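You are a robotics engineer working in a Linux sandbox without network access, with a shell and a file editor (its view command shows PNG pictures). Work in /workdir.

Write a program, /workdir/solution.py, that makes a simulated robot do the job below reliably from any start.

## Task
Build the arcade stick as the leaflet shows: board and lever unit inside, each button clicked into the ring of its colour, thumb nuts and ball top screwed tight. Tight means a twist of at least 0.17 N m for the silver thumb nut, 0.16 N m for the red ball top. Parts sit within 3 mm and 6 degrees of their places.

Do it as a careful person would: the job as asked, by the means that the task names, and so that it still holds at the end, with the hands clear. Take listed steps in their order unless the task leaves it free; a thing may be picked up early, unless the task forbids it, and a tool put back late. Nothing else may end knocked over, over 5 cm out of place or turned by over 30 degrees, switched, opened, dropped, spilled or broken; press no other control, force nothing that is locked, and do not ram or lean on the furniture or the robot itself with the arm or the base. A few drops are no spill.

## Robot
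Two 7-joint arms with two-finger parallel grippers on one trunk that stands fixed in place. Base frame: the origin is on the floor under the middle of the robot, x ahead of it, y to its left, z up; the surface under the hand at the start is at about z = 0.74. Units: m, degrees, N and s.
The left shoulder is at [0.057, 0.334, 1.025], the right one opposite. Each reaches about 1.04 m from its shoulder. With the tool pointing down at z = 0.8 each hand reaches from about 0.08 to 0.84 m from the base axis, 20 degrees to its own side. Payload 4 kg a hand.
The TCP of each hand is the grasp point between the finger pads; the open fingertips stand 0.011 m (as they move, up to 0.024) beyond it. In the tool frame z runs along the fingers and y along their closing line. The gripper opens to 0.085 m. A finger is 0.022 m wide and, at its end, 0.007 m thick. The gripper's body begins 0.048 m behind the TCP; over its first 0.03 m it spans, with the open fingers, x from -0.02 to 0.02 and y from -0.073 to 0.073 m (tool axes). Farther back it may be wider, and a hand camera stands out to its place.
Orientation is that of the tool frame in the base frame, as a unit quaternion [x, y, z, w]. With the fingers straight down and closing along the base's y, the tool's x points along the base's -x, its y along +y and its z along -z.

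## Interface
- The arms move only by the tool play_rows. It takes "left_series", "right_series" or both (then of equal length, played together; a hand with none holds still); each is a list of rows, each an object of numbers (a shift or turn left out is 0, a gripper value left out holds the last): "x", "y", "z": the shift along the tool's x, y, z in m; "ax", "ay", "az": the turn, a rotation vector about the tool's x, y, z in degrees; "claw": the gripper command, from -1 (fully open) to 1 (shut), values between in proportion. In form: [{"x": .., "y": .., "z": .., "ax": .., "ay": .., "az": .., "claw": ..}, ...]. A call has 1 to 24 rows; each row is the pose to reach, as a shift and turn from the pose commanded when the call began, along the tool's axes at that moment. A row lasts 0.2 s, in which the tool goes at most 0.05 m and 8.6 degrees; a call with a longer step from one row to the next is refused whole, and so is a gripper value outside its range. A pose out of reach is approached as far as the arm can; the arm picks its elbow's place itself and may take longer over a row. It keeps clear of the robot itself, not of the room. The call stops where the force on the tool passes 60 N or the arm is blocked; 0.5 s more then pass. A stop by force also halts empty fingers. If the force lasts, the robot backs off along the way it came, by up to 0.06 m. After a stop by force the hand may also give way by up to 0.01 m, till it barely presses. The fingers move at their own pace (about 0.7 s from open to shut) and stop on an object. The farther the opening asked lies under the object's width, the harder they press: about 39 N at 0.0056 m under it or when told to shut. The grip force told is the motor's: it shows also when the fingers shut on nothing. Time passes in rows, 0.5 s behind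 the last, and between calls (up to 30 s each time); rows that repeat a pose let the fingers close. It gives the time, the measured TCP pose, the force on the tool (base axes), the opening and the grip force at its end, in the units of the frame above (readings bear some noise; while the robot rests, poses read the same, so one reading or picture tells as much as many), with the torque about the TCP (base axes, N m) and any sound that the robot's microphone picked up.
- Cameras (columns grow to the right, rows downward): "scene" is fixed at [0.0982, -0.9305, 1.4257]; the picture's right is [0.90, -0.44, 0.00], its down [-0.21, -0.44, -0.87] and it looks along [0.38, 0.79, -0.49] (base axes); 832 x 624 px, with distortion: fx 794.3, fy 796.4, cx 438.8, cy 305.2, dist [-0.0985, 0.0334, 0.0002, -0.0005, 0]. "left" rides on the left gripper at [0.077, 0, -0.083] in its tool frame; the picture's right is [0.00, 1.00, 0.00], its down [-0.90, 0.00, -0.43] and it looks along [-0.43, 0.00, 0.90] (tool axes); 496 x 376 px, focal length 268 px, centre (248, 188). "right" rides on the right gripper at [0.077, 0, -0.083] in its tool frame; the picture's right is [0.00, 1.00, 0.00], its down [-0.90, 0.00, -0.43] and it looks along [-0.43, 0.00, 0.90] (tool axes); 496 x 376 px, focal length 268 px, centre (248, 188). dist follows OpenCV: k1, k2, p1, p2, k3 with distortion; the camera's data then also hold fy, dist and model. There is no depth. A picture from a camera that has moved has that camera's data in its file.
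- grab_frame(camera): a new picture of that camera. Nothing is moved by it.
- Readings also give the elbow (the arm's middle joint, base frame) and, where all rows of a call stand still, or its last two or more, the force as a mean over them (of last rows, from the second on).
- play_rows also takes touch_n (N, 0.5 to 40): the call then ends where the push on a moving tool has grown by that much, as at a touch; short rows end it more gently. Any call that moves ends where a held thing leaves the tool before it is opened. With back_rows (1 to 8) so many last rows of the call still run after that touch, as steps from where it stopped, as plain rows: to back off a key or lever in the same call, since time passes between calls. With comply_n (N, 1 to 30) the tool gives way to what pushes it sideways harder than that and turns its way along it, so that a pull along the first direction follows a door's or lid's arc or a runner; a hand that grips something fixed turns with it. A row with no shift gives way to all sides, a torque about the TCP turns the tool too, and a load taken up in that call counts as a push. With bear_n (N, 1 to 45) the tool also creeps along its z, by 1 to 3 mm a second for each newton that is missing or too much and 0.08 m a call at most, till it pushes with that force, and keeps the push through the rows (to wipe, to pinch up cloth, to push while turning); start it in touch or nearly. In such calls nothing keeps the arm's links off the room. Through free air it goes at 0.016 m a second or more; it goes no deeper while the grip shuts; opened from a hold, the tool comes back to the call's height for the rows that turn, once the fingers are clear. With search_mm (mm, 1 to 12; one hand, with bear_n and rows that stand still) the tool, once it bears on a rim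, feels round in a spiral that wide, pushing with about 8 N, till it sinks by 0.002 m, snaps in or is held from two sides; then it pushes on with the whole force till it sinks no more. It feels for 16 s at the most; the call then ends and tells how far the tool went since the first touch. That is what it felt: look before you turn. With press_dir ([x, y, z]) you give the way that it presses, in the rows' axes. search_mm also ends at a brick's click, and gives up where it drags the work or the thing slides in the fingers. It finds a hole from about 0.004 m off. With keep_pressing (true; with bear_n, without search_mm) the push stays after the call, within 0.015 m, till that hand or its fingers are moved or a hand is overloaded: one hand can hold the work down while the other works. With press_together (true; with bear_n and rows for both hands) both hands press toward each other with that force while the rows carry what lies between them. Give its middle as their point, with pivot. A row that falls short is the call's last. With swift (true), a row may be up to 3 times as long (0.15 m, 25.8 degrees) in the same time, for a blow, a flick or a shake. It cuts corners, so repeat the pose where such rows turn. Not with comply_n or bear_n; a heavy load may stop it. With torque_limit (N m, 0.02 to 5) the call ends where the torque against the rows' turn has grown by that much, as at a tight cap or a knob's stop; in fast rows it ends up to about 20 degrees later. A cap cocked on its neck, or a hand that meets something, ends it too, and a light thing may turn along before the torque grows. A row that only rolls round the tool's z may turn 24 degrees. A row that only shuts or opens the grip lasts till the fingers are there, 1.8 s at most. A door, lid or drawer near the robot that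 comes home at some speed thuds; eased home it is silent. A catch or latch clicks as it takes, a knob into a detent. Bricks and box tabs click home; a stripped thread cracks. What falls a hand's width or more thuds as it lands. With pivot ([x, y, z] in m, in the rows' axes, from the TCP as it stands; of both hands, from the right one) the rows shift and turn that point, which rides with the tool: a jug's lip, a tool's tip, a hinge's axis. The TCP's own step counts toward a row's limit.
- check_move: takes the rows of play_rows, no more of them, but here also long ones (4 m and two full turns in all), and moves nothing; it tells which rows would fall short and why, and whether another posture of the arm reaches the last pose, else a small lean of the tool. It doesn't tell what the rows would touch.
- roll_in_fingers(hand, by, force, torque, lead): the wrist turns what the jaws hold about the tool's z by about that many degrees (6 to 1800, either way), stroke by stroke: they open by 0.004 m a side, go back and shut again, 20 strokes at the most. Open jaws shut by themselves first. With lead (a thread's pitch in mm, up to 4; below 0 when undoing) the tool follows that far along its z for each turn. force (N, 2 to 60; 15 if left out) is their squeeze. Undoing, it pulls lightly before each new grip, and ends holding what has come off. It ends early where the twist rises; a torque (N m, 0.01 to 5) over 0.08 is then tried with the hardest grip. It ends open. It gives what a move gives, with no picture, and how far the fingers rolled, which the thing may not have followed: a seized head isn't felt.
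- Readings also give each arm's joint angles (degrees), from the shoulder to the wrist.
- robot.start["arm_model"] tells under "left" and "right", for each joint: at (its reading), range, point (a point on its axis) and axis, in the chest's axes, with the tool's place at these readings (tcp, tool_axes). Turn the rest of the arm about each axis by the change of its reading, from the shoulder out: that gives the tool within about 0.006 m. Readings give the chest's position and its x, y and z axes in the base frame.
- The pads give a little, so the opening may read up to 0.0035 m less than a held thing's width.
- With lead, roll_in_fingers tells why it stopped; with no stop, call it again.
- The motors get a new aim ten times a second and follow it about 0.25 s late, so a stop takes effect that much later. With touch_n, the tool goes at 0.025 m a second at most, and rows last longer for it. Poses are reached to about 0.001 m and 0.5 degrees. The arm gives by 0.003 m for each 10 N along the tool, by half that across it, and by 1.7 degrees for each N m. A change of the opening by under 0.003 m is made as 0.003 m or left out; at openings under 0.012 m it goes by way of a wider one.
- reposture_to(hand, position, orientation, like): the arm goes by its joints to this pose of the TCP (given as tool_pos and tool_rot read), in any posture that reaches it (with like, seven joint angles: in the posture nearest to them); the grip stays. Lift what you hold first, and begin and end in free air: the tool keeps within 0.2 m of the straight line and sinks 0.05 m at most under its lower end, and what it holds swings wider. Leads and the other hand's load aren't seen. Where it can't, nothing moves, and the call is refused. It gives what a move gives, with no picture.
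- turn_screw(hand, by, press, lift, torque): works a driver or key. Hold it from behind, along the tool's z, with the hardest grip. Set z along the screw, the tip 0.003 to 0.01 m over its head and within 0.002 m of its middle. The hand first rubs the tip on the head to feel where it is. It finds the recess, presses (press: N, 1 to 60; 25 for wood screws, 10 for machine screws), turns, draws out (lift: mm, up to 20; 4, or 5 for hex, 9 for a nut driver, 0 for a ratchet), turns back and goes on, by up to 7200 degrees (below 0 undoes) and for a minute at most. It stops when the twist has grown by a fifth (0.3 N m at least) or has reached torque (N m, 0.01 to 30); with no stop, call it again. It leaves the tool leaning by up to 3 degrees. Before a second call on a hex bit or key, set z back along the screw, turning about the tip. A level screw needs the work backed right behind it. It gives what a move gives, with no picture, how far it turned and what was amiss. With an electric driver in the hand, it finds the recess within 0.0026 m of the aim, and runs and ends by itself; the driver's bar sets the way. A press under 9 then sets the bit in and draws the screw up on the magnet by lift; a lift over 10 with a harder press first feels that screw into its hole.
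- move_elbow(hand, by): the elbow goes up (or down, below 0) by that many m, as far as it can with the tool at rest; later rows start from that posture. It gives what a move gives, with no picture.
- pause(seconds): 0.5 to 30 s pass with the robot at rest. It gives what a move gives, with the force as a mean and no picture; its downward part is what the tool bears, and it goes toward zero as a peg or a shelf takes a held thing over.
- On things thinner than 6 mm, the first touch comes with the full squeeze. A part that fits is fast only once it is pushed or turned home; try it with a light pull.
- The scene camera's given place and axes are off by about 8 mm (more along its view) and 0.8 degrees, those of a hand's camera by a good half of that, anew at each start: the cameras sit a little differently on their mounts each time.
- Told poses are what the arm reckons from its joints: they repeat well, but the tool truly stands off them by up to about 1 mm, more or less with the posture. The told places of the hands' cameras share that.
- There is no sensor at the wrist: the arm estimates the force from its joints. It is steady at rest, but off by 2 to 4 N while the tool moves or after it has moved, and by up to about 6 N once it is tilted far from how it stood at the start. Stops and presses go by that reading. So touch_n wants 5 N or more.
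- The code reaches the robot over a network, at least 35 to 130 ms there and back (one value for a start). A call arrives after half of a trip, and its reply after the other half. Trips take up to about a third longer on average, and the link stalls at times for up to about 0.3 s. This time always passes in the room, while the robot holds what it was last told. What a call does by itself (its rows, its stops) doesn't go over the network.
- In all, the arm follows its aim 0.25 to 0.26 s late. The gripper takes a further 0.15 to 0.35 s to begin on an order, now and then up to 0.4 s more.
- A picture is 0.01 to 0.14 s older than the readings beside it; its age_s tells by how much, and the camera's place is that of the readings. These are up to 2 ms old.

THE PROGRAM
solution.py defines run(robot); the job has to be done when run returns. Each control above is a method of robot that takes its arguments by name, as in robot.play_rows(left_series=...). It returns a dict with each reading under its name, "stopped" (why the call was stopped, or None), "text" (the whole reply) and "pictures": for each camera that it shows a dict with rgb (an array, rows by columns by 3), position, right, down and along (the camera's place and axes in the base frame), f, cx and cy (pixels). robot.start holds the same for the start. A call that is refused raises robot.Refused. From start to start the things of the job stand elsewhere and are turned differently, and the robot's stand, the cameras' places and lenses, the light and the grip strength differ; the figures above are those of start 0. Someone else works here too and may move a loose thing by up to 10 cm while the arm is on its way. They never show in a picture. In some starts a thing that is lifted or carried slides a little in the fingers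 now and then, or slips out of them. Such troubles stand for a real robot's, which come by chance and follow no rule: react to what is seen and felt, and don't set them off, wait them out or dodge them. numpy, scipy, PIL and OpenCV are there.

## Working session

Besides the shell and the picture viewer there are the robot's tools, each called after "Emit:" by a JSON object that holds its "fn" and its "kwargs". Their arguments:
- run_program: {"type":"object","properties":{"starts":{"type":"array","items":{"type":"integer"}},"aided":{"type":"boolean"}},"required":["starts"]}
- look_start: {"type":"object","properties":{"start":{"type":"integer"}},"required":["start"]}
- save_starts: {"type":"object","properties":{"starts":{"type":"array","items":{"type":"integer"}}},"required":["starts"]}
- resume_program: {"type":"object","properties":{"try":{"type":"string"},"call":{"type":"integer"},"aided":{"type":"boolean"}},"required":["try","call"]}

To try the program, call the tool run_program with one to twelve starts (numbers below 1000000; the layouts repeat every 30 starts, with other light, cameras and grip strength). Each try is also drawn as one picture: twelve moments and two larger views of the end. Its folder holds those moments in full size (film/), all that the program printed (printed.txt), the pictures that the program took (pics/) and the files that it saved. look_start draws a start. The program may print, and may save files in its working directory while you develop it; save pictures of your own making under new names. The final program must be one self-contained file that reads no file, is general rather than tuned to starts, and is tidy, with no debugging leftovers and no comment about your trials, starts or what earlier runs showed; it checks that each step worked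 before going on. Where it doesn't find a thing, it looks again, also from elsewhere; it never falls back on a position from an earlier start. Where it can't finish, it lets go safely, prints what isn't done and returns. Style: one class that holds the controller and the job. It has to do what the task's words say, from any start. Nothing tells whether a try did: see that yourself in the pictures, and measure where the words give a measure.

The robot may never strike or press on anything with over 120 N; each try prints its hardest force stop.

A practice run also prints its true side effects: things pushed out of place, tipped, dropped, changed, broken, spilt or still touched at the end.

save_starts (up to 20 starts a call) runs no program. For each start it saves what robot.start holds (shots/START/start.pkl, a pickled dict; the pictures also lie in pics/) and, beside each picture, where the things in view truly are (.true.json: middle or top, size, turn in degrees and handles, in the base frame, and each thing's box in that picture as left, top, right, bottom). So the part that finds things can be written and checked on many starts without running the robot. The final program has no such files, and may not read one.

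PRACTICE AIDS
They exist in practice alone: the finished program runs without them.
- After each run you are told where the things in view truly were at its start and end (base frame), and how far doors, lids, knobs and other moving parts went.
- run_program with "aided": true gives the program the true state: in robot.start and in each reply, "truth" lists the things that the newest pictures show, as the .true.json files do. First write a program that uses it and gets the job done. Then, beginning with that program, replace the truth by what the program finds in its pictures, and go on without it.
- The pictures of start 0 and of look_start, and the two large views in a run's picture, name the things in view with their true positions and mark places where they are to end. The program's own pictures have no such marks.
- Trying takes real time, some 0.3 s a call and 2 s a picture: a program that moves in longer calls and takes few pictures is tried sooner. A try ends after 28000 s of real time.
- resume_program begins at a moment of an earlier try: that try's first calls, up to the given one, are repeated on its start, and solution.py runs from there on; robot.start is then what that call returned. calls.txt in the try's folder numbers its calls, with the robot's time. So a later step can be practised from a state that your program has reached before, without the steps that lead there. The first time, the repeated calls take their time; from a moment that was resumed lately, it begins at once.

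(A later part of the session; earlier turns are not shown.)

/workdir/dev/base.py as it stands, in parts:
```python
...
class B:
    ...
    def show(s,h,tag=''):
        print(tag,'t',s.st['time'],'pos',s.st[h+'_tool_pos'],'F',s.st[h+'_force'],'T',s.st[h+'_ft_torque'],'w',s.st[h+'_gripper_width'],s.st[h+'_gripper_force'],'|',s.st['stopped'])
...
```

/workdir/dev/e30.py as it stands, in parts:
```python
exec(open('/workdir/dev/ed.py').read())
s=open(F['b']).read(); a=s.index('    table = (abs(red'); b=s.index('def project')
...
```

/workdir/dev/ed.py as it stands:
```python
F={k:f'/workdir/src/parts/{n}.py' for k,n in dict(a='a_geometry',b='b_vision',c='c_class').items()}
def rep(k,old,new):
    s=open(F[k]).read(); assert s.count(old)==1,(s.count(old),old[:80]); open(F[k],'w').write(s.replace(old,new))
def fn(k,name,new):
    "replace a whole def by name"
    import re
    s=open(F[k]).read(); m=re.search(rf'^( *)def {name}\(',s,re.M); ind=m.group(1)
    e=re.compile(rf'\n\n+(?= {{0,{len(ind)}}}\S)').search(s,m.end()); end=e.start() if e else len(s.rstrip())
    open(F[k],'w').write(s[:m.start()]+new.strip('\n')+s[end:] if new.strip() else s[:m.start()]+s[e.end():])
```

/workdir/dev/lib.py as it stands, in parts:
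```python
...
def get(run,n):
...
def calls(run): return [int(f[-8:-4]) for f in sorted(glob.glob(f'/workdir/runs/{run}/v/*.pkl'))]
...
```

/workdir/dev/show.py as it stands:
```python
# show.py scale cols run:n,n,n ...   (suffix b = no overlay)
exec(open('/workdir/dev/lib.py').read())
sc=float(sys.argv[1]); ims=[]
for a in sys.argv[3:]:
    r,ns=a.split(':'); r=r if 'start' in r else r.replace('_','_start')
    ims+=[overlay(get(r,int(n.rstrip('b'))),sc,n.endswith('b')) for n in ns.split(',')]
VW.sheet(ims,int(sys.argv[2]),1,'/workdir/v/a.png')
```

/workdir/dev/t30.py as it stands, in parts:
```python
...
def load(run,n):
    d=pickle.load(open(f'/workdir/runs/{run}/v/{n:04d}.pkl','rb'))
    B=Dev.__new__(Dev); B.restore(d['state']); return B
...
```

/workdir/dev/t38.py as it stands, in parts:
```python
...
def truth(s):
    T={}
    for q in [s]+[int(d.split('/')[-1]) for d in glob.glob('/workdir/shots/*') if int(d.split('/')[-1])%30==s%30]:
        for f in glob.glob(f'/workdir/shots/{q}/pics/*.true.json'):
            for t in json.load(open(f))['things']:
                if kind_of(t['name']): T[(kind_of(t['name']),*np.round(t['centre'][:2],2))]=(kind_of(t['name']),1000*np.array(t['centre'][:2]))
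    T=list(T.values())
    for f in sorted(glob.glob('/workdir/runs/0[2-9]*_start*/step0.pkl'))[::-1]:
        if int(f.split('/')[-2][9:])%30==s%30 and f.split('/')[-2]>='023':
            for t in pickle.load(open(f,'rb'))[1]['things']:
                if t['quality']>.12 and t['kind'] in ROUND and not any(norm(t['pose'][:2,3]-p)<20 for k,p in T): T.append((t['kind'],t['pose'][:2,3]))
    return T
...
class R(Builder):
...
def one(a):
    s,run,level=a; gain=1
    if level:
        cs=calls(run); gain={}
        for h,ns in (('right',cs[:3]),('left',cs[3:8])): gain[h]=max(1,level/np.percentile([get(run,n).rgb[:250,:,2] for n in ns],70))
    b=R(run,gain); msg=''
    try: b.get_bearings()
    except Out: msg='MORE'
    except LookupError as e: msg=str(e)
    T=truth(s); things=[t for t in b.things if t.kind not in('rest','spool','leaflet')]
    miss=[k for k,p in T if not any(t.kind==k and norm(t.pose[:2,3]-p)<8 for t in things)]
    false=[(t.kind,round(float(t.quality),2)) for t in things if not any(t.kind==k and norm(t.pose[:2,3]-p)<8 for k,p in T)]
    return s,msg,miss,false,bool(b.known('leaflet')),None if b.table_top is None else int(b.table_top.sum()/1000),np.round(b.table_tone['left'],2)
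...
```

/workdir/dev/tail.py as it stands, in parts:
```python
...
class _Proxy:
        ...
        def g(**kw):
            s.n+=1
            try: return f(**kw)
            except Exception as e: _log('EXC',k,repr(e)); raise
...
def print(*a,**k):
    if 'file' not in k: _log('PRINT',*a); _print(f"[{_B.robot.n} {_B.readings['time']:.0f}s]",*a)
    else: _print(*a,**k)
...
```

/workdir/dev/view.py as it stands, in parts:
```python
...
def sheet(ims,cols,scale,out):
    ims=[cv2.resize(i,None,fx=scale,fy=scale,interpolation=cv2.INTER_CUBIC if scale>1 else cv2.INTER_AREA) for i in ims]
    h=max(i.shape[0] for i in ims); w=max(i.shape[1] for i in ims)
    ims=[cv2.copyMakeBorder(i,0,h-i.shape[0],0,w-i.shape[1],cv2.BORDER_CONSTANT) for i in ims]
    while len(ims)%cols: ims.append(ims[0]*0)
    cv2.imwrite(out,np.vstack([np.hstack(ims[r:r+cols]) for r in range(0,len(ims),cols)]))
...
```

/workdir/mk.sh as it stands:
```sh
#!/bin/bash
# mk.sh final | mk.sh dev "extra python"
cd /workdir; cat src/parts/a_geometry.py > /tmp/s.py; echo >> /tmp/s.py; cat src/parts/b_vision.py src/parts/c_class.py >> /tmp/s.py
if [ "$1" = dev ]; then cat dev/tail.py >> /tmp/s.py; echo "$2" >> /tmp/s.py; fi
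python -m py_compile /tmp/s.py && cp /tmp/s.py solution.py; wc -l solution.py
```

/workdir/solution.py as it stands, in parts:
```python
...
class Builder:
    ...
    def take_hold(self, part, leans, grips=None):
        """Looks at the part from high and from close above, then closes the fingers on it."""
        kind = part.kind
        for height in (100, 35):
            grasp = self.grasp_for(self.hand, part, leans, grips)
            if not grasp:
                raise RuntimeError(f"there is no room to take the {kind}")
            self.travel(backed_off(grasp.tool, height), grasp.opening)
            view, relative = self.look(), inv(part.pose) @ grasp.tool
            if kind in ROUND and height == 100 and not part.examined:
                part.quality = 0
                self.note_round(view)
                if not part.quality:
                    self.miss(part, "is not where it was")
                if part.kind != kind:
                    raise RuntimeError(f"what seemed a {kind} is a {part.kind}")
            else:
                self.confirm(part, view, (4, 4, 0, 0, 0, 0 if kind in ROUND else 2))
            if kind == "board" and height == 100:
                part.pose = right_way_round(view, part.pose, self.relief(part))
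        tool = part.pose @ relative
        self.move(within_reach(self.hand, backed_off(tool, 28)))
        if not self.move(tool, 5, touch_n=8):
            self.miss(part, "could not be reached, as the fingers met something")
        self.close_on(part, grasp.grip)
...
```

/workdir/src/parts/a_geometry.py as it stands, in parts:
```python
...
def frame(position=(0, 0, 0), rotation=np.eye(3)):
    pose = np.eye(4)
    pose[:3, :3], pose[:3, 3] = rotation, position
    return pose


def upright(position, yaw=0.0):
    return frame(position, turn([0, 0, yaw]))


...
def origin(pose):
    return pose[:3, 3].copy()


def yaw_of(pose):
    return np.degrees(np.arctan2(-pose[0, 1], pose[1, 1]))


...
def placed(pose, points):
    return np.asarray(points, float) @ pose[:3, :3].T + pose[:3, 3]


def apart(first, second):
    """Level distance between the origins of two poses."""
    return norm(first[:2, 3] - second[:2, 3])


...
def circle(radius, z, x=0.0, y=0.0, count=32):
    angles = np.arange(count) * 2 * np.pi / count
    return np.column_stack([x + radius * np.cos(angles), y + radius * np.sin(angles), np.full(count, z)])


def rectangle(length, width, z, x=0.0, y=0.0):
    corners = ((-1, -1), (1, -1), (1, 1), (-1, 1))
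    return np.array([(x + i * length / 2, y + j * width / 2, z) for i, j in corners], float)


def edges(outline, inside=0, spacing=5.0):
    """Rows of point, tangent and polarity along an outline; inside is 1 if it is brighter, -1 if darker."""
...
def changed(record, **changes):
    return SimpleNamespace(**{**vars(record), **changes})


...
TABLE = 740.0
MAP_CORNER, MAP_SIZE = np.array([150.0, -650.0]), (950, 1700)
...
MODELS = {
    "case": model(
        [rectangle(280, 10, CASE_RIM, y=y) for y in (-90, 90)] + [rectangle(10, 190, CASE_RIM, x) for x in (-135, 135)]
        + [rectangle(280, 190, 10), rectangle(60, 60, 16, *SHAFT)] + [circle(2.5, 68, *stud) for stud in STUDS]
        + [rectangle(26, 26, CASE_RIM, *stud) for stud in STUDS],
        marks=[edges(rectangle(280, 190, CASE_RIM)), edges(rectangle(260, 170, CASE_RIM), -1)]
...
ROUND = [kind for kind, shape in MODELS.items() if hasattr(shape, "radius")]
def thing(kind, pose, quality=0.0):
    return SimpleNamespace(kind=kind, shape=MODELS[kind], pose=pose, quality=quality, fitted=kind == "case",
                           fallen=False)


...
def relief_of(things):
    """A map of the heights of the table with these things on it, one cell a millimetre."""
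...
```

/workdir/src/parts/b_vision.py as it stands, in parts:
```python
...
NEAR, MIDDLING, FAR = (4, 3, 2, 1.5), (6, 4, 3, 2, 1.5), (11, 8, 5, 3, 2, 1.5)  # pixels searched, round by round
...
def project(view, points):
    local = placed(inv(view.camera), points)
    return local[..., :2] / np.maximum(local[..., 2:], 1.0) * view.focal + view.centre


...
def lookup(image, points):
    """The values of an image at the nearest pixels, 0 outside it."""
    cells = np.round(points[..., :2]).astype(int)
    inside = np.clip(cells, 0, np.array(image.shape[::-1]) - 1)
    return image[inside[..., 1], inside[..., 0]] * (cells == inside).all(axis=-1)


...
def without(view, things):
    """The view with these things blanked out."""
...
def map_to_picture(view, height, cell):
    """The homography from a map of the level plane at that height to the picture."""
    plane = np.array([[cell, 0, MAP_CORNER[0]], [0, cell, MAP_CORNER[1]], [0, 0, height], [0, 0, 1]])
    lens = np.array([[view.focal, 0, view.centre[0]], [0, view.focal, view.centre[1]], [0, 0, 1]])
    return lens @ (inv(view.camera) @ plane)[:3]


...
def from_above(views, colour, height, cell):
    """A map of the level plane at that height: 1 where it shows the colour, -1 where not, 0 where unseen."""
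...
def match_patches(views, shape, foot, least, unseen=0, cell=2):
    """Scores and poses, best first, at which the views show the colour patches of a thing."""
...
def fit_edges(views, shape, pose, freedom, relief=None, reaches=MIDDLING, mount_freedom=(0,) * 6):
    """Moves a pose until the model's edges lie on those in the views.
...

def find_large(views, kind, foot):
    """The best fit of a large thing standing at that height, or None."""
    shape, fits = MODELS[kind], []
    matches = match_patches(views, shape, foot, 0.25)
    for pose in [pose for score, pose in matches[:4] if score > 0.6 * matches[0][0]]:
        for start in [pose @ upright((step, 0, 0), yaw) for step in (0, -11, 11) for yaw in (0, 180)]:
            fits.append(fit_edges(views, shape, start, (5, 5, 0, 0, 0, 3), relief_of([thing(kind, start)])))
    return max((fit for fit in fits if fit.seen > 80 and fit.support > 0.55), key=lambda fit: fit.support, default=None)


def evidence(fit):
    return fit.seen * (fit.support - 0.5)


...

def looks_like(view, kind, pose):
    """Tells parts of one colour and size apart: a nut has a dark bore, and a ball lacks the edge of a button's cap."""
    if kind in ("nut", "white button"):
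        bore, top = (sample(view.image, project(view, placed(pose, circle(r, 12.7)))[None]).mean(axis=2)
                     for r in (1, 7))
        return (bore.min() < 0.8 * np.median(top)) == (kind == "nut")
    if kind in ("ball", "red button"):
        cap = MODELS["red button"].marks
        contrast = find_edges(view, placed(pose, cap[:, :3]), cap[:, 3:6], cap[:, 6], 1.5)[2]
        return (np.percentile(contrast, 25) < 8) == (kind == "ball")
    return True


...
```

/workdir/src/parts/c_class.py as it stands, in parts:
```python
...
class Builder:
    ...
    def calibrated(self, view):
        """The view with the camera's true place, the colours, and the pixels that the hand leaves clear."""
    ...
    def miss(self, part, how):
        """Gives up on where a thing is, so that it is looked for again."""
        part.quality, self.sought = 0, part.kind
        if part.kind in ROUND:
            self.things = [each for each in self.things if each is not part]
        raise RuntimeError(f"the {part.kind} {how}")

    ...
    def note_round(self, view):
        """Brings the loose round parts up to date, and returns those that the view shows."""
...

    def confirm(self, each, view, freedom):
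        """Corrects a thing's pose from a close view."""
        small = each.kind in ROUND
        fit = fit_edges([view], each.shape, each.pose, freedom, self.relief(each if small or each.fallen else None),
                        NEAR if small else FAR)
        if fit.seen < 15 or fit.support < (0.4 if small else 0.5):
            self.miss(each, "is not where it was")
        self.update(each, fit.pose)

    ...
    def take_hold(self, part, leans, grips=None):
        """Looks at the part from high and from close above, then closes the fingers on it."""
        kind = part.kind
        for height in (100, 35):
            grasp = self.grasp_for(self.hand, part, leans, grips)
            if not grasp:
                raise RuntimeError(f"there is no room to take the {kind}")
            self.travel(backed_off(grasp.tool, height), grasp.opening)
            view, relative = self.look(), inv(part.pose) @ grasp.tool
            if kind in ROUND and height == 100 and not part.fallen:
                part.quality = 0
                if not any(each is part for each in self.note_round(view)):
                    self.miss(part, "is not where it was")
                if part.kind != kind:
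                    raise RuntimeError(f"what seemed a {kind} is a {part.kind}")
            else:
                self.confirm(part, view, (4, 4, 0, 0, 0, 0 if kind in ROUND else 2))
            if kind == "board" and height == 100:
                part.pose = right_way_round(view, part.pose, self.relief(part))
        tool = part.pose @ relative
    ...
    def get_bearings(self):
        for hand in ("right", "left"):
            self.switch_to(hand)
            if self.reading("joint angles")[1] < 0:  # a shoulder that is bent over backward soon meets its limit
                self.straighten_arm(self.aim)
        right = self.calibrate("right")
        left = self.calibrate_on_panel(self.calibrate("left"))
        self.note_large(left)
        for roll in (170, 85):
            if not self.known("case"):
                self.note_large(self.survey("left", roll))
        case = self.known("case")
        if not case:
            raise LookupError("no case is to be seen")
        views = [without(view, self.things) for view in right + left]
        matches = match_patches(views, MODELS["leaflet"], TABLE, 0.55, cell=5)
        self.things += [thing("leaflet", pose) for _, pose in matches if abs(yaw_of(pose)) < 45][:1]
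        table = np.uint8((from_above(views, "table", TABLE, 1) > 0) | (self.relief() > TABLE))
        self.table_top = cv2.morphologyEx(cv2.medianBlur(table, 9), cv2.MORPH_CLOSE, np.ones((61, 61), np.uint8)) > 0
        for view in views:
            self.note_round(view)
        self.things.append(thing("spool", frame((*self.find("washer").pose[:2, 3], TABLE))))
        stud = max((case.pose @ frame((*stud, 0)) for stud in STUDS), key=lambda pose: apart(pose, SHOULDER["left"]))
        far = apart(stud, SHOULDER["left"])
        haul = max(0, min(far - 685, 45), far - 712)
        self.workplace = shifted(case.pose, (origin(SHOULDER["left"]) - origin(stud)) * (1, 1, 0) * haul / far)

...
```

View /workdir/v/a.png

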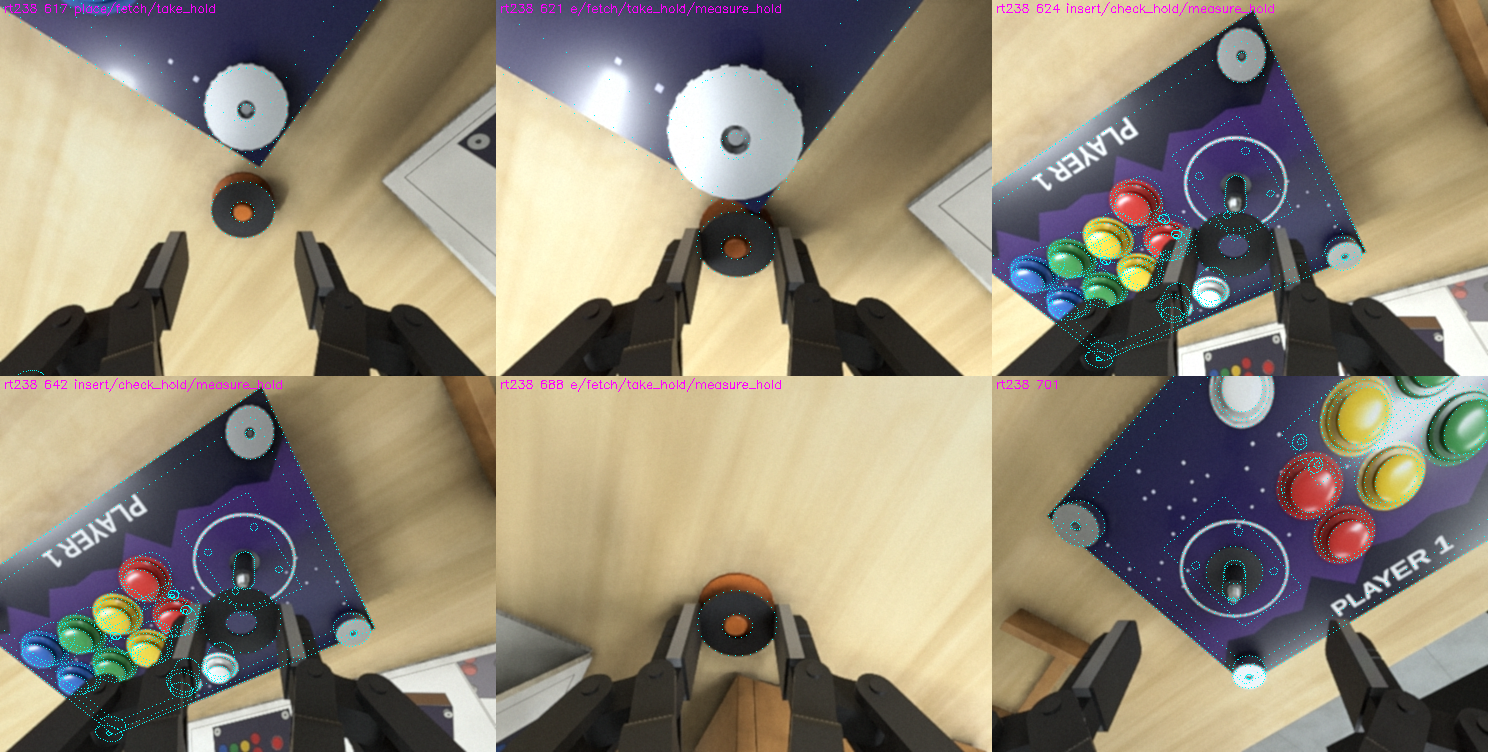

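```bash
cd /workdir && ./mk.sh final && cp solution.py keep_final_042.py && rm -rf src/parts_042 && cp -r src/parts src/parts_042 && ./mk.sh dev "
_nl=Builder.note_large
def _note_large(s,views):
    if s.table_tone['left'][2]>5.79 and not s.known('case'):
        d=_pickle.load(open('/workdir/runs/025_start155/step0.pkl','rb'))[1]
        for t in d['things']:
            if t['kind'] not in ('panel','rest','spool'): s.things.append(changed(thing(t['kind'],t['pose'],1.0),examined=True))
    _nl(s,views)
Builder.note_large=_note_large
"
```

```text
1378 solution.py
1456 solution.py
```

Emit:
{"fn": "run_program", "kwargs": {"starts": [215], "aided": true}}

```text
start 215: the program ran to its end; ended at 798 s after 416 calls; force stops 0; side effects: none; picture: runs/043_start215/film.png
truly, at the start (base frame, m): arcade stick case middle [0.696, 0.186, 0.774], turned -95.0 degrees; encoder board middle [0.55, 0.423, 0.745], turned 86.0 degrees; lever unit middle [0.514, 0.548, 0.78], turned 174.0 degrees; top panel middle [0.713, 0.529, 0.764], turned -91.0 degrees; shaft cover middle [0.87, -0.095, 0.754], turned -147.0 degrees; dust washer middle [0.804, -0.024, 0.754], turned -117.0 degrees; silver thumb nut middle [0.554, 0.208, 0.746], turned 20.0 degrees; silver thumb nut middle [0.554, 0.259, 0.746], turned -83.0 degrees; silver thumb nut middle [0.527, 0.319, 0.746], turned -113.0 degrees; silver thumb nut middle [0.475, 0.276, 0.746], turned -148.0 degrees; red arcade button middle [0.466, -0.136, 0.755], turned -94.0 degrees; yellow arcade button middle [0.505, -0.029, 0.755], turned -93.0 degrees; green arcade button middle [0.492, -0.262, 0.755], turned 57.0 degrees; blue arcade button middle [0.697, -0.153, 0.755], turned 2.0 degrees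; red arcade button middle [0.707, -0.039, 0.755], turned -162.0 degrees; yellow arcade button middle [0.531, -0.118, 0.755], turned 151.0 degrees
truly, at the end (base frame, m): arcade stick case middle [0.696, 0.186, 0.774], turned -95.0 degrees; encoder board middle [0.706, 0.137, 0.76], turned -94.0 degrees; lever unit middle [0.695, 0.264, 0.79], turned 86.0 degrees; top panel middle [0.697, 0.186, 0.794], turned -95.0 degrees; shaft cover middle [0.87, -0.095, 0.754], turned -147.0 degrees; dust washer middle [0.804, -0.024, 0.754], turned -117.0 degrees; silver thumb nut middle [0.58, 0.398, 0.746], turned 120.0 degrees; silver thumb nut middle [0.554, 0.259, 0.746], turned -83.0 degrees; silver thumb nut middle [0.527, 0.319, 0.746], turned -113.0 degrees; silver thumb nut middle [0.475, 0.276, 0.746], turned -148.0 degrees; red arcade button middle [0.466, -0.136, 0.755], turned -94.0 degrees; yellow arcade button middle [0.505, -0.029, 0.755], turned -93.0 degrees; green arcade button middle [0.492, -0.262, 0.755], turned 57.0 degrees; blue arcade button middle [0.697, -0.153, 0.755], turned 2.0 degrees; red arcade button middle [0.707, -0.039, 0.755], turned -162.0 degrees; yellow arcade button middle [0.531, -0.118, 0.755], turned 151.0 degrees
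[58 94s] Trying again: the lever sits askew in the fingers.
[116 182s] Trying again: the nut is not where it was.
[149 252s] Trying again: the nut is not where it was.
[176 308s] Trying again: the nut is not where it was.
[209 374s] Trying again: the nut is not where it was.
[234 428s] Trying again: the nut is not where it was.
[281 517s] Trying again: the nut is not where it was.
[314 583s] Trying again: the nut is not where it was.
[346 652s] Trying again: the nut is not where it was.
[380 724s] Trying again: the nut is not where it was.
[413 791s] Trying again: the nut is not where it was.
[413 791s] Stopped: the trouble does not pass. Not done: panel, nut, nut, nut, nut, white button, white button, red button, yellow button, green button, blue button, red button, yellow button, green button, blue button, cover, washer, ball.
```

```bash
cd /workdir && python dev/show.py 0.8 4 043_215:33b,52b,58,116b,128b,132b,149,176,234,258b,262b,281; W=150 ./lg 043_215 20 290 'FIT'| head -60
```

```text
24 41s FIT get_bearings/calibrate_on_panel d [3.33 -0.6 0.] r [0. 0. -1.21] at [713.33 529.4 762.] yaw -91.21 n 4805 sup 0.64 mount [-0.26 0.28 -2.8] 
26 52s FIT take/confirm d [-0.28 0.66 0.] r [0. 0. -0.02] at [550.16 423.96 740.] yaw 86.42 n 172 sup 0.82
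28 53s FIT take/confirm d [-0.12 -0.4 0.] r [0. 0. 0.15] at [550.04 423.57 740.] yaw 86.57 n 172 sup 0.75
32 58s FIT take/measure_hold d [0.26 0.3 -0.62] r [0.44 -0.02 0.06] at [-0.16 -0.03 22.68] yaw 179.93 n 172 sup 0.70
36 65s FIT insert/check_hold/measure_hold d [-0.26 -0.54 1.96] r [0.49 -2.57 0.55] at [-0.42 -0.58 24.64] yaw -179.49 n 174 sup 0.50
36 65s FIT insert/confirm d [-0.77 -0.04 0.41] r [0. 0. -0.03] at [695.75 186.09 740.41] yaw -94.75 n 159 sup 0.89
41 73s FIT insert/measure_hold d [-0.39 0.62 1.45] r [0.07 -0.84 -0.29] at [-0.81 0.04 26.09] yaw -179.77 n 175 sup 0.49
46 79s FIT check_seat d [0.26 0.88 -0.47] r [0.1 -1.59 -0.18] at [705.99 137.97 754.94] yaw -94.66 n 174 sup 0.68
49 83s FIT take/confirm d [-0.31 0.32 0.] r [0. 0. -0.14] at [514.33 548.79 740.] yaw 173.93 n 140 sup 0.64
51 85s FIT take/confirm d [-0.01 0.12 0.] r [0. 0. -0.24] at [514.32 548.91 740.] yaw 173.69 n 140 sup 0.68
55 89s FIT take/measure_hold d [-0.75 -0.84 0.6] r [-0.08 -0.29 -0.09] at [-0.18 -0.15 48.5] yaw -90.11 n 114 sup 0.86
58 94s FIT insert/check_hold/measure_hold d [-0.72 -0.21 2.21] r [-0.26 0.2 0.25] at [-0.89 -0.35 50.71] yaw -89.85 n 114 sup 0.28
74 127s FIT take/confirm d [1.11 2.15 0.] r [0. 0. -0.14] at [515.42 551.06 740.] yaw -6.45 n 140 sup 0.70
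76 129s FIT take/confirm d [-0.14 0.07 0.] r [0. 0. -0.26] at [515.29 551.13 740.] yaw -6.71 n 140 sup 0.84
80 133s FIT take/measure_hold d [-0.86 0.08 0.68] r [0.05 -0.26 -0.28] at [-1.09 0.02 48.58] yaw 89.94 n 115 sup 0.81
83 138s FIT insert/check_hold/measure_hold d [1.84 -0.58 -1.37] r [0.05 -0.07 0.11] at [0.75 -0.56 47.21] yaw 90.05 n 93 sup 0.73
83 138s FIT insert/confirm d [0.8 0.56 -0.03] r [0. 0. 0.04] at [696.55 186.64 740.38] yaw -94.71 n 76 sup 0.88
88 146s FIT insert/measure_hold d [0.12 0.09 -0.25] r [0.3 0.07 0.05] at [0.87 -0.47 46.96] yaw 90.10 n 93 sup 0.91
93 151s FIT check_seat d [0.16 -0.31 1.38] r [0.24 -0.17 0.15] at [695.14 264.73 752.07] yaw 85.38 n 140 sup 0.98
95 154s FIT take/confirm d [-0.14 -0.5 0.] r [0. 0. -0.01] at [713.19 528.9 762.] yaw -91.22 n 739 sup 0.62
97 156s FIT take/confirm d [-0.11 -0.13 0.] r [0. 0. -0.02] at [713.08 528.77 762.] yaw -91.24 n 585 sup 0.53
101 160s FIT take/measure_hold d [-0.11 0.26 -0.32] r [0.19 -0.06 -0.29] at [7.31 -13.19 14.68] yaw 179.65 n 423 sup 0.46
104 164s FIT insert/check_hold/measure_hold d [-0.01 -0.01 0.13] r [-0.12 0.06 0.1] at [7.3 -13.2 14.81] yaw 179.76 n 423 sup 0.49
109 173s FIT insert/measure_hold d [-0.46 -0.22 -0.41] r [0.13 0.02 -0.03] at [6.85 -13.42 14.4] yaw 179.73 n 421 sup 0.46
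114 179s FIT check_seat d [-0.08 -0.16 0.13] r [0.08 -0.03 -0.14] at [696.47 186.49 792.11] yaw -94.83 n 800 sup 0.63
116 182s FIT draw_case_near/bring_over/take/confirm d [0.15 0.8 0.] at [554.31 260.32 740.] yaw -0.00 n 84 sup 0.38
149 252s FIT draw_case_near/bring_over/take/confirm d [-1. 0.52 0.] at [553.62 208.78 740.] yaw -0.00 n 84 sup 0.39
269 500s FIT draw_case_near/bring_over/take/confirm d [0.37 0.32 0.] at [554.99 208.57 740.] yaw -0.00 n 84 sup 0.68
273 504s FIT draw_case_near/bring_over/take/measure_hold d [0.09 -0.56 0.] at [0. -0. 28.1] yaw 10.10 n 57 sup 0.77
```

View /workdir/v/a.png

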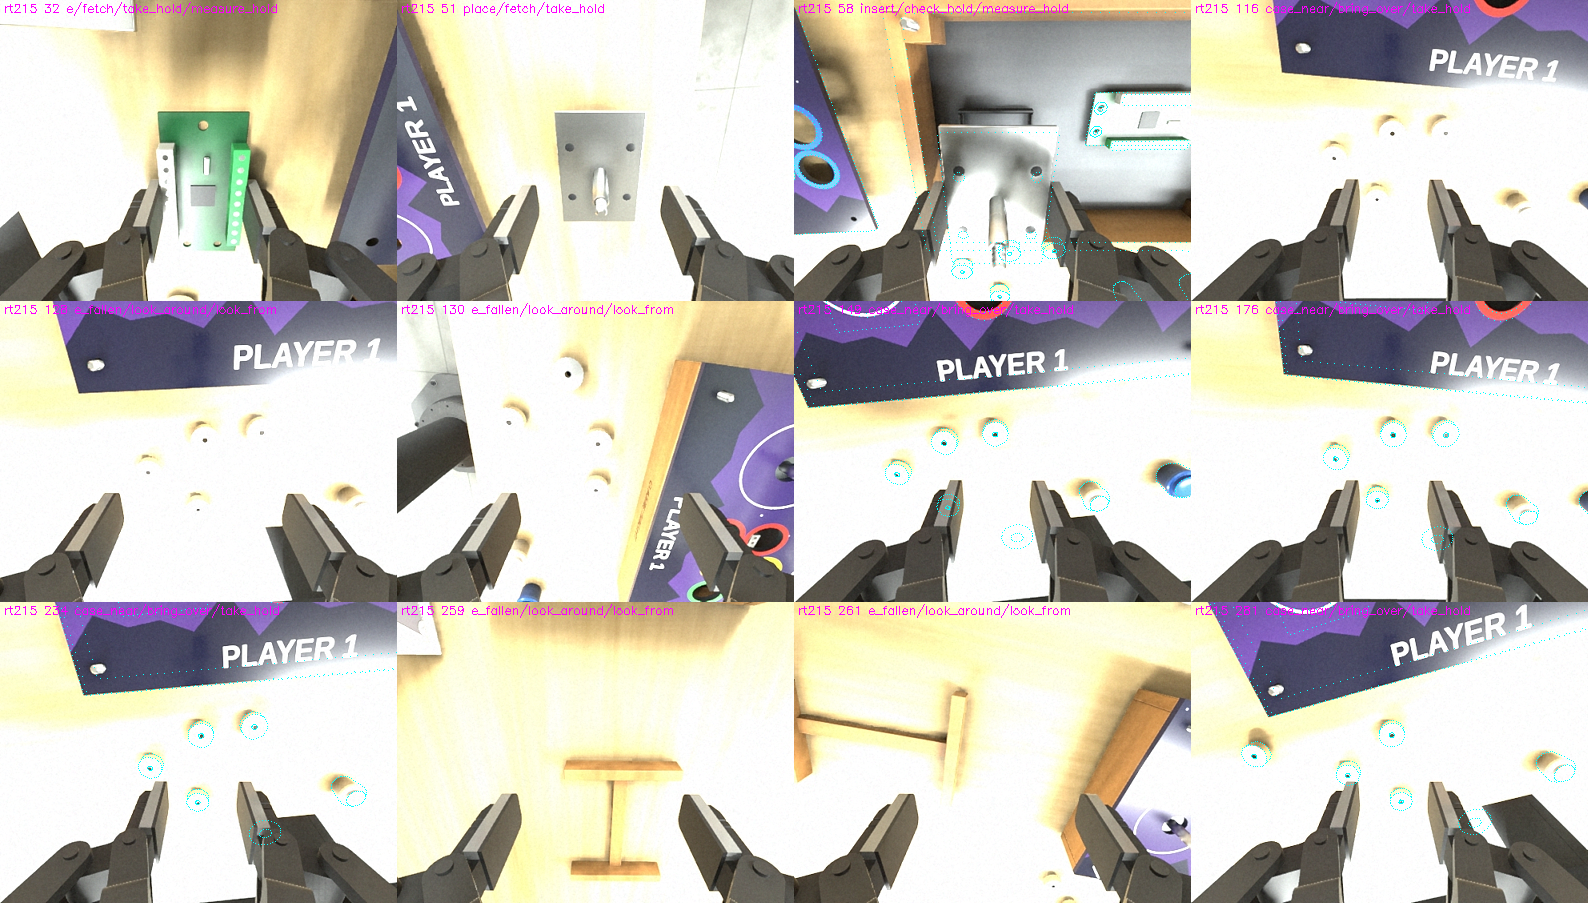

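```bash
cd /workdir && cat > dev/t41.py <<'EOF'
exec(open('/workdir/dev/t38.py').read().split("if __name__")[0])
b=R('040_start215',1)
try: b.get_bearings()
except Out: print('more')
cs=calls(b.run); V=[b.calibrated(get(b.run,n)) for n in cs[3:]]
b.hand='right'; RV=[b.calibrated(get(b.run,n)) for n in cs[:3]]
for name,vs in (('first',V[:8]),('170',V[8:13]),('85',V[16:21]),('right',RV)):
    vs=[without(v,[t for t in b.things if t.kind in('panel','rest','board')]) for v in vs]
    for kind,true in (('case',upright((696,186,740),-95)),('lever',upright((514,548,740),174))):
        m=match_patches(vs,MODELS[kind],TABLE,0.0)[:3]; f=fit_edges(vs,MODELS[kind],true,(5,5,0,0,0,3),relief_of([thing(kind,true)])); g=find_large(vs,kind,TABLE)
        print(name,kind,[(round(float(s),2),*map(int,origin(p)[:2]),int(yaw_of(p))) for s,p in m],'true',f.seen,round(f.support,2),'found',g and (origin(g.pose),round(g.support,2)))
EOF
python dev/t41.py
```

```text
more
first case [(0.5, 686, 182, 81), (0.36, 452, 792, 81), (0.35, 466, 292, 84)] true 743 0.76 found None
first lever [(0.54, 830, 204, 165), (0.52, 712, 98, 92), (0.49, 738, 228, 171)] true 359 0.63 found None
170 case [(0.6, 686, 202, 84), (0.36, 418, 406, 45), (0.34, 390, 218, 53)] true 841 0.83 found None
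170 lever [(0.55, 334, 250, 114), (0.53, 662, 278, 89), (0.5, 736, -2, 6)] true 309 0.61 found None
85 case [(0.36, 476, 174, 177), (0.34, 458, 520, 105), (0.33, 446, 706, 33)] true 399 0.78 found None
85 lever [(0.54, 338, -28, 99), (0.51, 340, 106, 89), (0.46, 658, 118, 66)] true 449 0.31 found None
right case [(0.24, 742, 134, 171), (0.21, 372, -200, 87), (0.18, 568, -526, 174)] true 168 0.95 found None
right lever [(0.55, 862, -30, 81), (0.52, 530, -480, 99), (0.5, 410, -4, 48)] true 0 0.0 found None
```

```bash
cd /workdir && cat > dev/e31.py <<'EOF'
exec(open('/workdir/dev/ed.py').read())
fn('b','find_large','''
def find_large(views, kind, foot):
    """The best fit of a large thing standing at that height, or None."""
    shape, fits = MODELS[kind], []
    for _, pose in match_patches(views, shape, foot, 0.2):
        for start in [pose @ upright(step, yaw) for step in [(0, 0, 0), *circle(11, 0, count=4)] for yaw in (0, 180)]:
            fit = fit_edges(views, shape, start, (5, 5, 0, 0, 0, 3), relief_of([thing(kind, start)]))
            fits += [fit] * (fit.seen > 80)
        if any(fit.support > 0.7 for fit in fits):
            break
    return max((fit for fit in fits if fit.support > 0.58), key=lambda fit: fit.support, default=None)
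''')
rep('b','''def looks_like(''','''def dazzled(view, pose):
    """Whether the table around a place shows as plain white."""
    return lookup(view.masks["ground"] & view.masks["pale"], project(view, placed(pose, circle(25, 0)))).mean() > 0.4


def looks_like(''')
rep('c','''            if kind in ROUND and height == 100 and not part.examined:
                part.quality = 0
                self.note_round(view)
                if not part.quality:
                    self.miss(part, "is not where it was")
                if part.kind != kind:
                    raise RuntimeError(f"what seemed a {kind} is a {part.kind}")
''','''            if kind in ROUND and height == 100 and not part.fallen:
                self.recognise(part, view)
''')
rep('c','''    def confirm(self''','''    def recognise(self, part, view):
        """Makes sure of a round part's kind and place; one that is in glare or was examined need not show."""
        kind, part.quality = part.kind, 0.05 * (part.examined or dazzled(view, part.pose))
        self.note_round(view)
        if not part.quality:
            self.miss(part, "is not where it was")
        if part.kind != kind:
            raise RuntimeError(f"what seemed a {kind} is a {part.kind}")

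    def confirm(self''')
EOF
python dev/e31.py; time python dev/t41.py; export OMP_NUM_THREADS=1; python dev/t38.py 0 215 217
```

```text
first case [(0.5, 686, 182, 81), (0.36, 452, 792, 81), (0.35, 466, 292, 84)] true 743 0.76 found (array([ 583.17, 1005.58,  740.  ]), np.float64(0.62))
first lever [(0.54, 830, 204, 165), (0.52, 712, 98, 92), (0.49, 738, 228, 171)] true 359 0.63 found (array([514.17, 547.87, 740.  ]), np.float64(0.63))
170 case [(0.6, 686, 202, 84), (0.36, 418, 406, 45), (0.34, 390, 218, 53)] true 841 0.83 found (array([697.83, 200.44, 740.  ]), np.float64(0.6))
170 lever [(0.55, 334, 250, 114), (0.53, 662, 278, 89), (0.5, 736, -2, 6)] true 309 0.61 found (array([514.25, 548.41, 740.  ]), np.float64(0.6))
85 case [(0.36, 476, 174, 177), (0.34, 458, 520, 105), (0.33, 446, 706, 33)] true 399 0.78 found None
85 lever [(0.54, 338, -28, 99), (0.51, 340, 106, 89), (0.46, 658, 118, 66)] true 449 0.31 found None
right case [(0.24, 742, 134, 171), (0.21, 372, -200, 87), (0.18, 568, -526, 174)] true 168 0.95 found (array([737.46, 137.62, 740.  ]), np.float64(0.64))
right lever [(0.55, 862, -30, 81), (0.52, 530, -480, 99), (0.5, 410, -4, 48)] true 0 0.0 found None
215  ['case', 'nut', 'nut'] [('case', 0.63)] False 450 [0.13 0.29 5.8 ]
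217  [] [('white button', 0.03)] True 776 [0.12 0.26 5.43]
2 miss 3 false 2 noleaflet 1
real	0m52.482s
user	0m52.533s
sys	0m0.136s
```

```bash
cd /workdir && cat > dev/t42.py <<'EOF'
exec(open('/workdir/dev/t38.py').read().split("if __name__")[0])
Q={}
for f in glob.glob('/workdir/runs/0[2-9]*_start*/step0.pkl'):
    if f.split('/')[-2]>='023':
        for t in pickle.load(open(f,'rb'))[1]['things']: Q.setdefault(t['kind'],[]).append(round(float(t['quality']),2))
for k in('case','board','lever','panel'): print(k,sorted(Q[k])[:12],np.median(Q[k]))
b=R('040_start215',1)
try: b.get_bearings()
except Out: print('more')
cs=calls(b.run); b.hand='left'; V=[b.calibrated(get(b.run,n)) for n in cs[3:]]
sh=MODELS['case']; sh2=changed(sh,marks=np.vstack([sh.marks,edges(rectangle(259,169,10.5),-1)]))
for name,vs in (('first',V[:8]),('170',V[8:13])):
    vs=[without(v,[t for t in b.things if t.kind in('panel','rest','board')]) for v in vs]
    p=match_patches(vs,sh,TABLE,0.0)[0][1]@upright((0,0,0),180)
    for s in(sh,sh2):
        for reach in (MIDDLING,FAR):
            out=[]
            for step in [(0, 0, 0), *circle(11, 0, count=4)]:
                st=p@frame(step); f=fit_edges(vs,s,st,(5,5,0,0,0,3),relief_of([thing('case',st)]),reach); out.append((*map(int,origin(f.pose)[:2]),int(yaw_of(f.pose)),round(float(f.support),2)))
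            print(name,s is sh2,len(reach),out)
EOF
python dev/t42.py
```

```text
case [0.81, 0.84, 0.85, 0.85, 0.86, 0.87, 0.88, 0.88, 0.88, 0.89, 0.89, 0.89] 0.93
board [0.79, 0.8, 0.81, 0.82, 0.83, 0.83, 0.84, 0.84, 0.86, 0.86, 0.86, 0.86] 0.92
lever [0.6, 0.72, 0.76, 0.8, 0.81, 0.82, 0.83, 0.85, 0.86, 0.88, 0.89, 0.9] 0.95
panel [0.64, 0.76, 0.83, 0.84, 0.84, 0.84, 0.85, 0.85, 0.86, 0.86, 0.86, 0.87] 0.95
first False 5 [(687, 182, -99, 0.24), (686, 172, -99, 0.23), (696, 183, -99, 0.23), (688, 191, -99, 0.18), (675, 186, -98, 0.19)]
first False 6 [(696, 186, -94, 0.76), (692, 175, -97, 0.26), (696, 186, -94, 0.76), (696, 186, -94, 0.76), (681, 185, -98, 0.25)]
first True 5 [(687, 182, -99, 0.22), (686, 172, -99, 0.23), (696, 186, -96, 0.32), (689, 190, -98, 0.22), (675, 186, -98, 0.18)]
first True 6 [(696, 186, -94, 0.69), (691, 174, -97, 0.22), (696, 186, -94, 0.76), (696, 186, -94, 0.71), (681, 185, -98, 0.26)]
170 False 5 [(686, 199, -95, 0.25), (686, 187, -94, 0.4), (697, 200, -94, 0.6), (688, 208, -94, 0.29), (675, 200, -96, 0.19)]
170 False 6 [(689, 198, -95, 0.24), (686, 187, -94, 0.41), (697, 199, -94, 0.57), (688, 208, -95, 0.28), (680, 199, -96, 0.21)]
170 True 5 [(687, 199, -95, 0.26), (686, 187, -94, 0.41), (697, 201, -94, 0.58), (688, 208, -95, 0.28), (675, 200, -96, 0.15)]
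170 True 6 [(690, 198, -96, 0.25), (696, 186, -94, 0.74), (697, 200, -94, 0.57), (690, 209, -96, 0.22), (680, 200, -96, 0.18)]
```

```bash
cd /workdir && cat > dev/e32.py <<'EOF'
exec(open('/workdir/dev/ed.py').read())
fn('b','find_large','''
def find_large(views, kind, foot):
    """The best fit of a large thing standing at that height, or None."""
    shape, fits = MODELS[kind], []
    least = 0.7 if kind == "case" else 0.55  # the case's long edges are easily met by chance
    for _, pose in match_patches(views, shape, foot, 0.25)[:6]:
        for start in [pose @ upright(step, yaw) for step in [(0, 0, 0), *circle(11, 0, count=4)] for yaw in (0, 180)]:
            fits.append(fit_edges(views, shape, start, (5, 5, 0, 0, 0, 3), relief_of([thing(kind, start)]), FAR))
        fits = [fit for fit in fits if fit.seen > 80 and fit.support > least]
        if any(fit.support > 0.75 for fit in fits):
            break
    return max(fits, key=lambda fit: fit.support, default=None)
''')
EOF
python dev/e32.py; sed -i 's/norm(t.pose\[:2,3\]-p)<8/norm(t.pose[:2,3]-p)<(8 if k in ROUND else 3)/g' dev/t38.py; export OMP_NUM_THREADS=1; time python dev/t38.py 0 -50
```

```text
147  ['nut'] [] True 795 [0.14 0.3  5.41]
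153  ['board'] [] True 750 [0.2  0.35 5.41]
172  ['green button'] [('green button', 0.38)] True 754 [0.17 0.37 5.22]
177  ['nut'] [] True 793 [0.13 0.27 5.31]
183  ['board'] [] True 744 [0.17 0.38 5.23]
184  ['nut'] [] True 764 [0.19 0.34 5.42]
191  [] [('cover', 0.0)] True 778 [0.12 0.3  5.25]
208  [] [('cover', 0.03)] True 824 [0.12 0.34 5.25]
215  ['nut', 'nut'] [] False 468 [0.13 0.29 5.8 ]
217  [] [('white button', 0.03)] True 776 [0.12 0.26 5.43]
237  ['nut'] [] True 788 [0.12 0.29 5.23]
50 miss 9 false 4 noleaflet 1
real	6m33.489s
user	12m55.533s
sys	0m1.497s
```

```bash
cd /workdir && cat > dev/t43.py <<'EOF'
exec(open('/workdir/dev/t38.py').read().split("if __name__")[0])
b=R('040_start215',1); b.get_bearings()
V=[]
for h,v in b.views: b.hand=h; V.append(without(b.calibrated(v),[t for t in b.things if t.kind not in ROUND]))
print([ (origin(t['pose']),yaw_of(t['pose'])) for t in pickle.load(open('runs/025_start155/step0.pkl','rb'))[1]['things'] if t['kind']=='leaflet'])
sh=MODELS['leaflet']; sh2=changed(sh,patches=[p if p[1]<0 or p[0]!='table' else ('ground',*p[1:]) for p in sh.patches])
for n,vs in (('all',V),('right',V[:3]),('left',V[3:])):
  for s in (sh,sh2): print(n,[(round(float(s),2),*map(int,origin(p)[:2]),int(yaw_of(p))) for s,p in match_patches(vs,s,TABLE,0.2,cell=5)])
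ims=[np.uint8(127+127*from_above(vs,c,TABLE,3))[...,None].repeat(3,2) for vs,c in ((V,'table'),(V,'ground'),(V[:3],'table'))]
tot=0
for v in V[3:]: tot=tot+cv2.warpPerspective(np.float32(np.dstack([v.rgb[...,::-1]*v.clear[...,None],v.clear])),inv(map_to_picture(v,TABLE,3)),(MAP_SIZE[0]//3,MAP_SIZE[1]//3))
ims.append(np.uint8(tot[...,:3]/np.maximum(tot[...,3:],1))); ims.append(cv2.resize(np.uint8(255*b.table_top),ims[0].shape[1::-1])[...,None].repeat(3,2))
VW.sheet(ims,5,1,'/workdir/v/a.png')
EOF
python dev/t43.py
```

```text
[(array([865., 170., 740.]), np.float64(-3.0000000000000315))]
all [(0.56, 410, -245, 177), (0.54, 845, 570, -5), (0.45, 840, 165, 6), (0.45, 595, -615, 89), (0.43, 555, 175, 162), (0.4, 425, 425, -102), (0.39, 330, 765, 48), (0.37, 320, -495, 150), (0.36, 660, 765, 159), (0.34, 310, 45, 27), (0.28, 355, 1030, -59), (0.24, 1020, -165, 51)]
all [(1.0, 300, 310, 3), (1.0, 440, 555, -174), (1.0, 515, 810, 63), (0.95, 865, 510, 3), (0.87, 865, 170, -3), (0.84, 570, 315, 171), (0.79, 255, 745, 3), (0.68, 780, 765, -120), (0.67, 350, 45, -158), (0.61, 410, -235, 177), (0.54, 330, 1000, -3), (0.52, 615, 50, 42)]
right [(0.61, 410, -235, 177), (0.45, 595, -615, 89), (0.38, 860, 95, -3), (0.38, 320, -490, 150), (0.3, 1000, -155, 48), (0.26, 420, 30, 180), (0.23, 1010, -550, 21)]
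right [(0.61, 410, -235, 177), (0.45, 595, -615, 89), (0.38, 860, 95, -3), (0.38, 320, -490, 150), (0.3, 1000, -155, 48), (0.26, 420, 30, 180), (0.23, 1010, -550, 21)]
left [(0.54, 845, 570, -5), (0.42, 425, 345, -78), (0.39, 330, 765, 48), (0.36, 660, 765, 159), (0.34, 850, 305, 6), (0.33, 280, 115, 21), (0.31, 560, -40, 89), (0.28, 355, 1030, -59), (0.22, 940, 820, -59)]
left [(1.0, 300, 310, 3), (1.0, 440, 555, -174), (1.0, 515, 810, 63), (0.95, 535, 55, -105), (0.95, 865, 510, 3), (0.86, 570, 320, 171), (0.79, 255, 745, 3), (0.72, 860, 245, 174), (0.68, 780, 765, -120), (0.54, 330, 1000, -3), (0.47, 790, -20, 84), (0.44, 270, 45, -75)]
```

View /workdir/v/a.png

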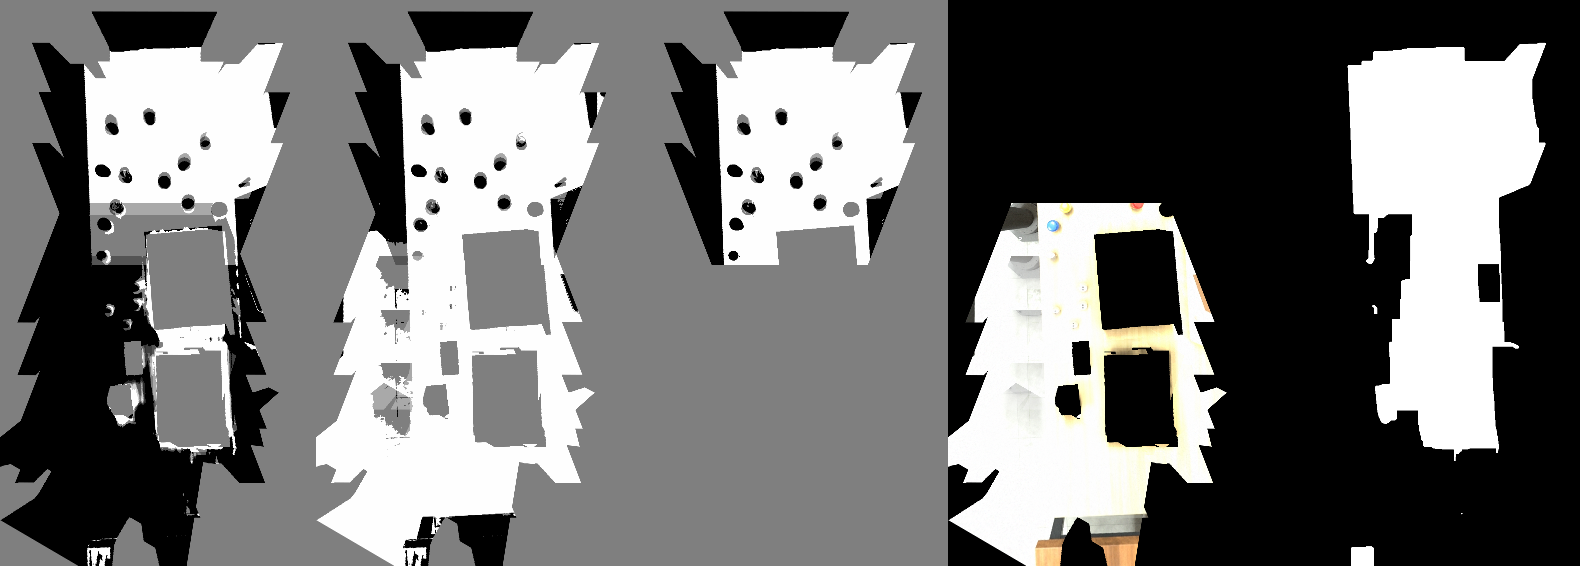

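```bash
cd /workdir && cat > dev/e33.py <<'EOF'
exec(open('/workdir/dev/ed.py').read())
rep('c','''        matches = match_patches(views, MODELS["leaflet"], TABLE, 0.55, cell=5)
        self.things += [thing("leaflet", pose) for _, pose in matches if abs(yaw_of(pose)) < 45][:1]
''','''        self.things += find_leaflet(views, case.pose)[:1]
''')
rep('b','''def evidence(fit):''','''def find_leaflet(views, case):
    """What may be the leaflet, best first: it stands beyond the case and faces the robot."""
    leaflets = [thing("leaflet", pose, score - apart(pose, case) / 1000)
                for score, pose in match_patches(views, MODELS["leaflet"], TABLE, 0.35, cell=5)
                if abs(yaw_of(pose)) < 45 and pose[0, 3] > case[0, 3] + 120]
    return sorted(leaflets, key=lambda leaflet: -leaflet.quality)


def evidence(fit):''')
EOF
python dev/e33.py; python - <<'EOF'
import glob,pickle,numpy as np
R={}
for f in sorted(glob.glob('/workdir/runs/0[2-9]*_start*/step0.pkl')):
    if f.split('/')[-2]>='023':
        T={t['kind']:t['pose'] for t in pickle.load(open(f,'rb'))[1]['things']}
        if 'leaflet' in T: R[int(f.split('/')[-2][9:])%30]=tuple(int(x) for x in (T['leaflet']-T['case'])[:2,3])
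print(len(R),sorted(R.values()))
EOF
export OMP_NUM_THREADS=1; python dev/t38.py 0 215 217 239 233; ./mk.sh dev ""
```

```text
30 [(145, -110), (155, 55), (160, 22), (165, 154), (168, -16), (170, -36), (172, 118), (175, -20), (177, -34), (180, 123), (183, 81), (184, 40), (185, 129), (196, 18), (196, 54), (199, 34), (200, -23), (200, 36), (201, 111), (202, -49), (202, -40), (203, 53), (205, -25), (205, -8), (206, -1), (212, -29), (214, 19), (215, 78), (217, 11), (230, -26)]
215  ['nut', 'nut'] [] True 561 [0.13 0.29 5.8 ]
217  [] [('white button', 0.03)] True 776 [0.12 0.26 5.43]
4 miss 2 false 1 noleaflet 0
1466 solution.py
```

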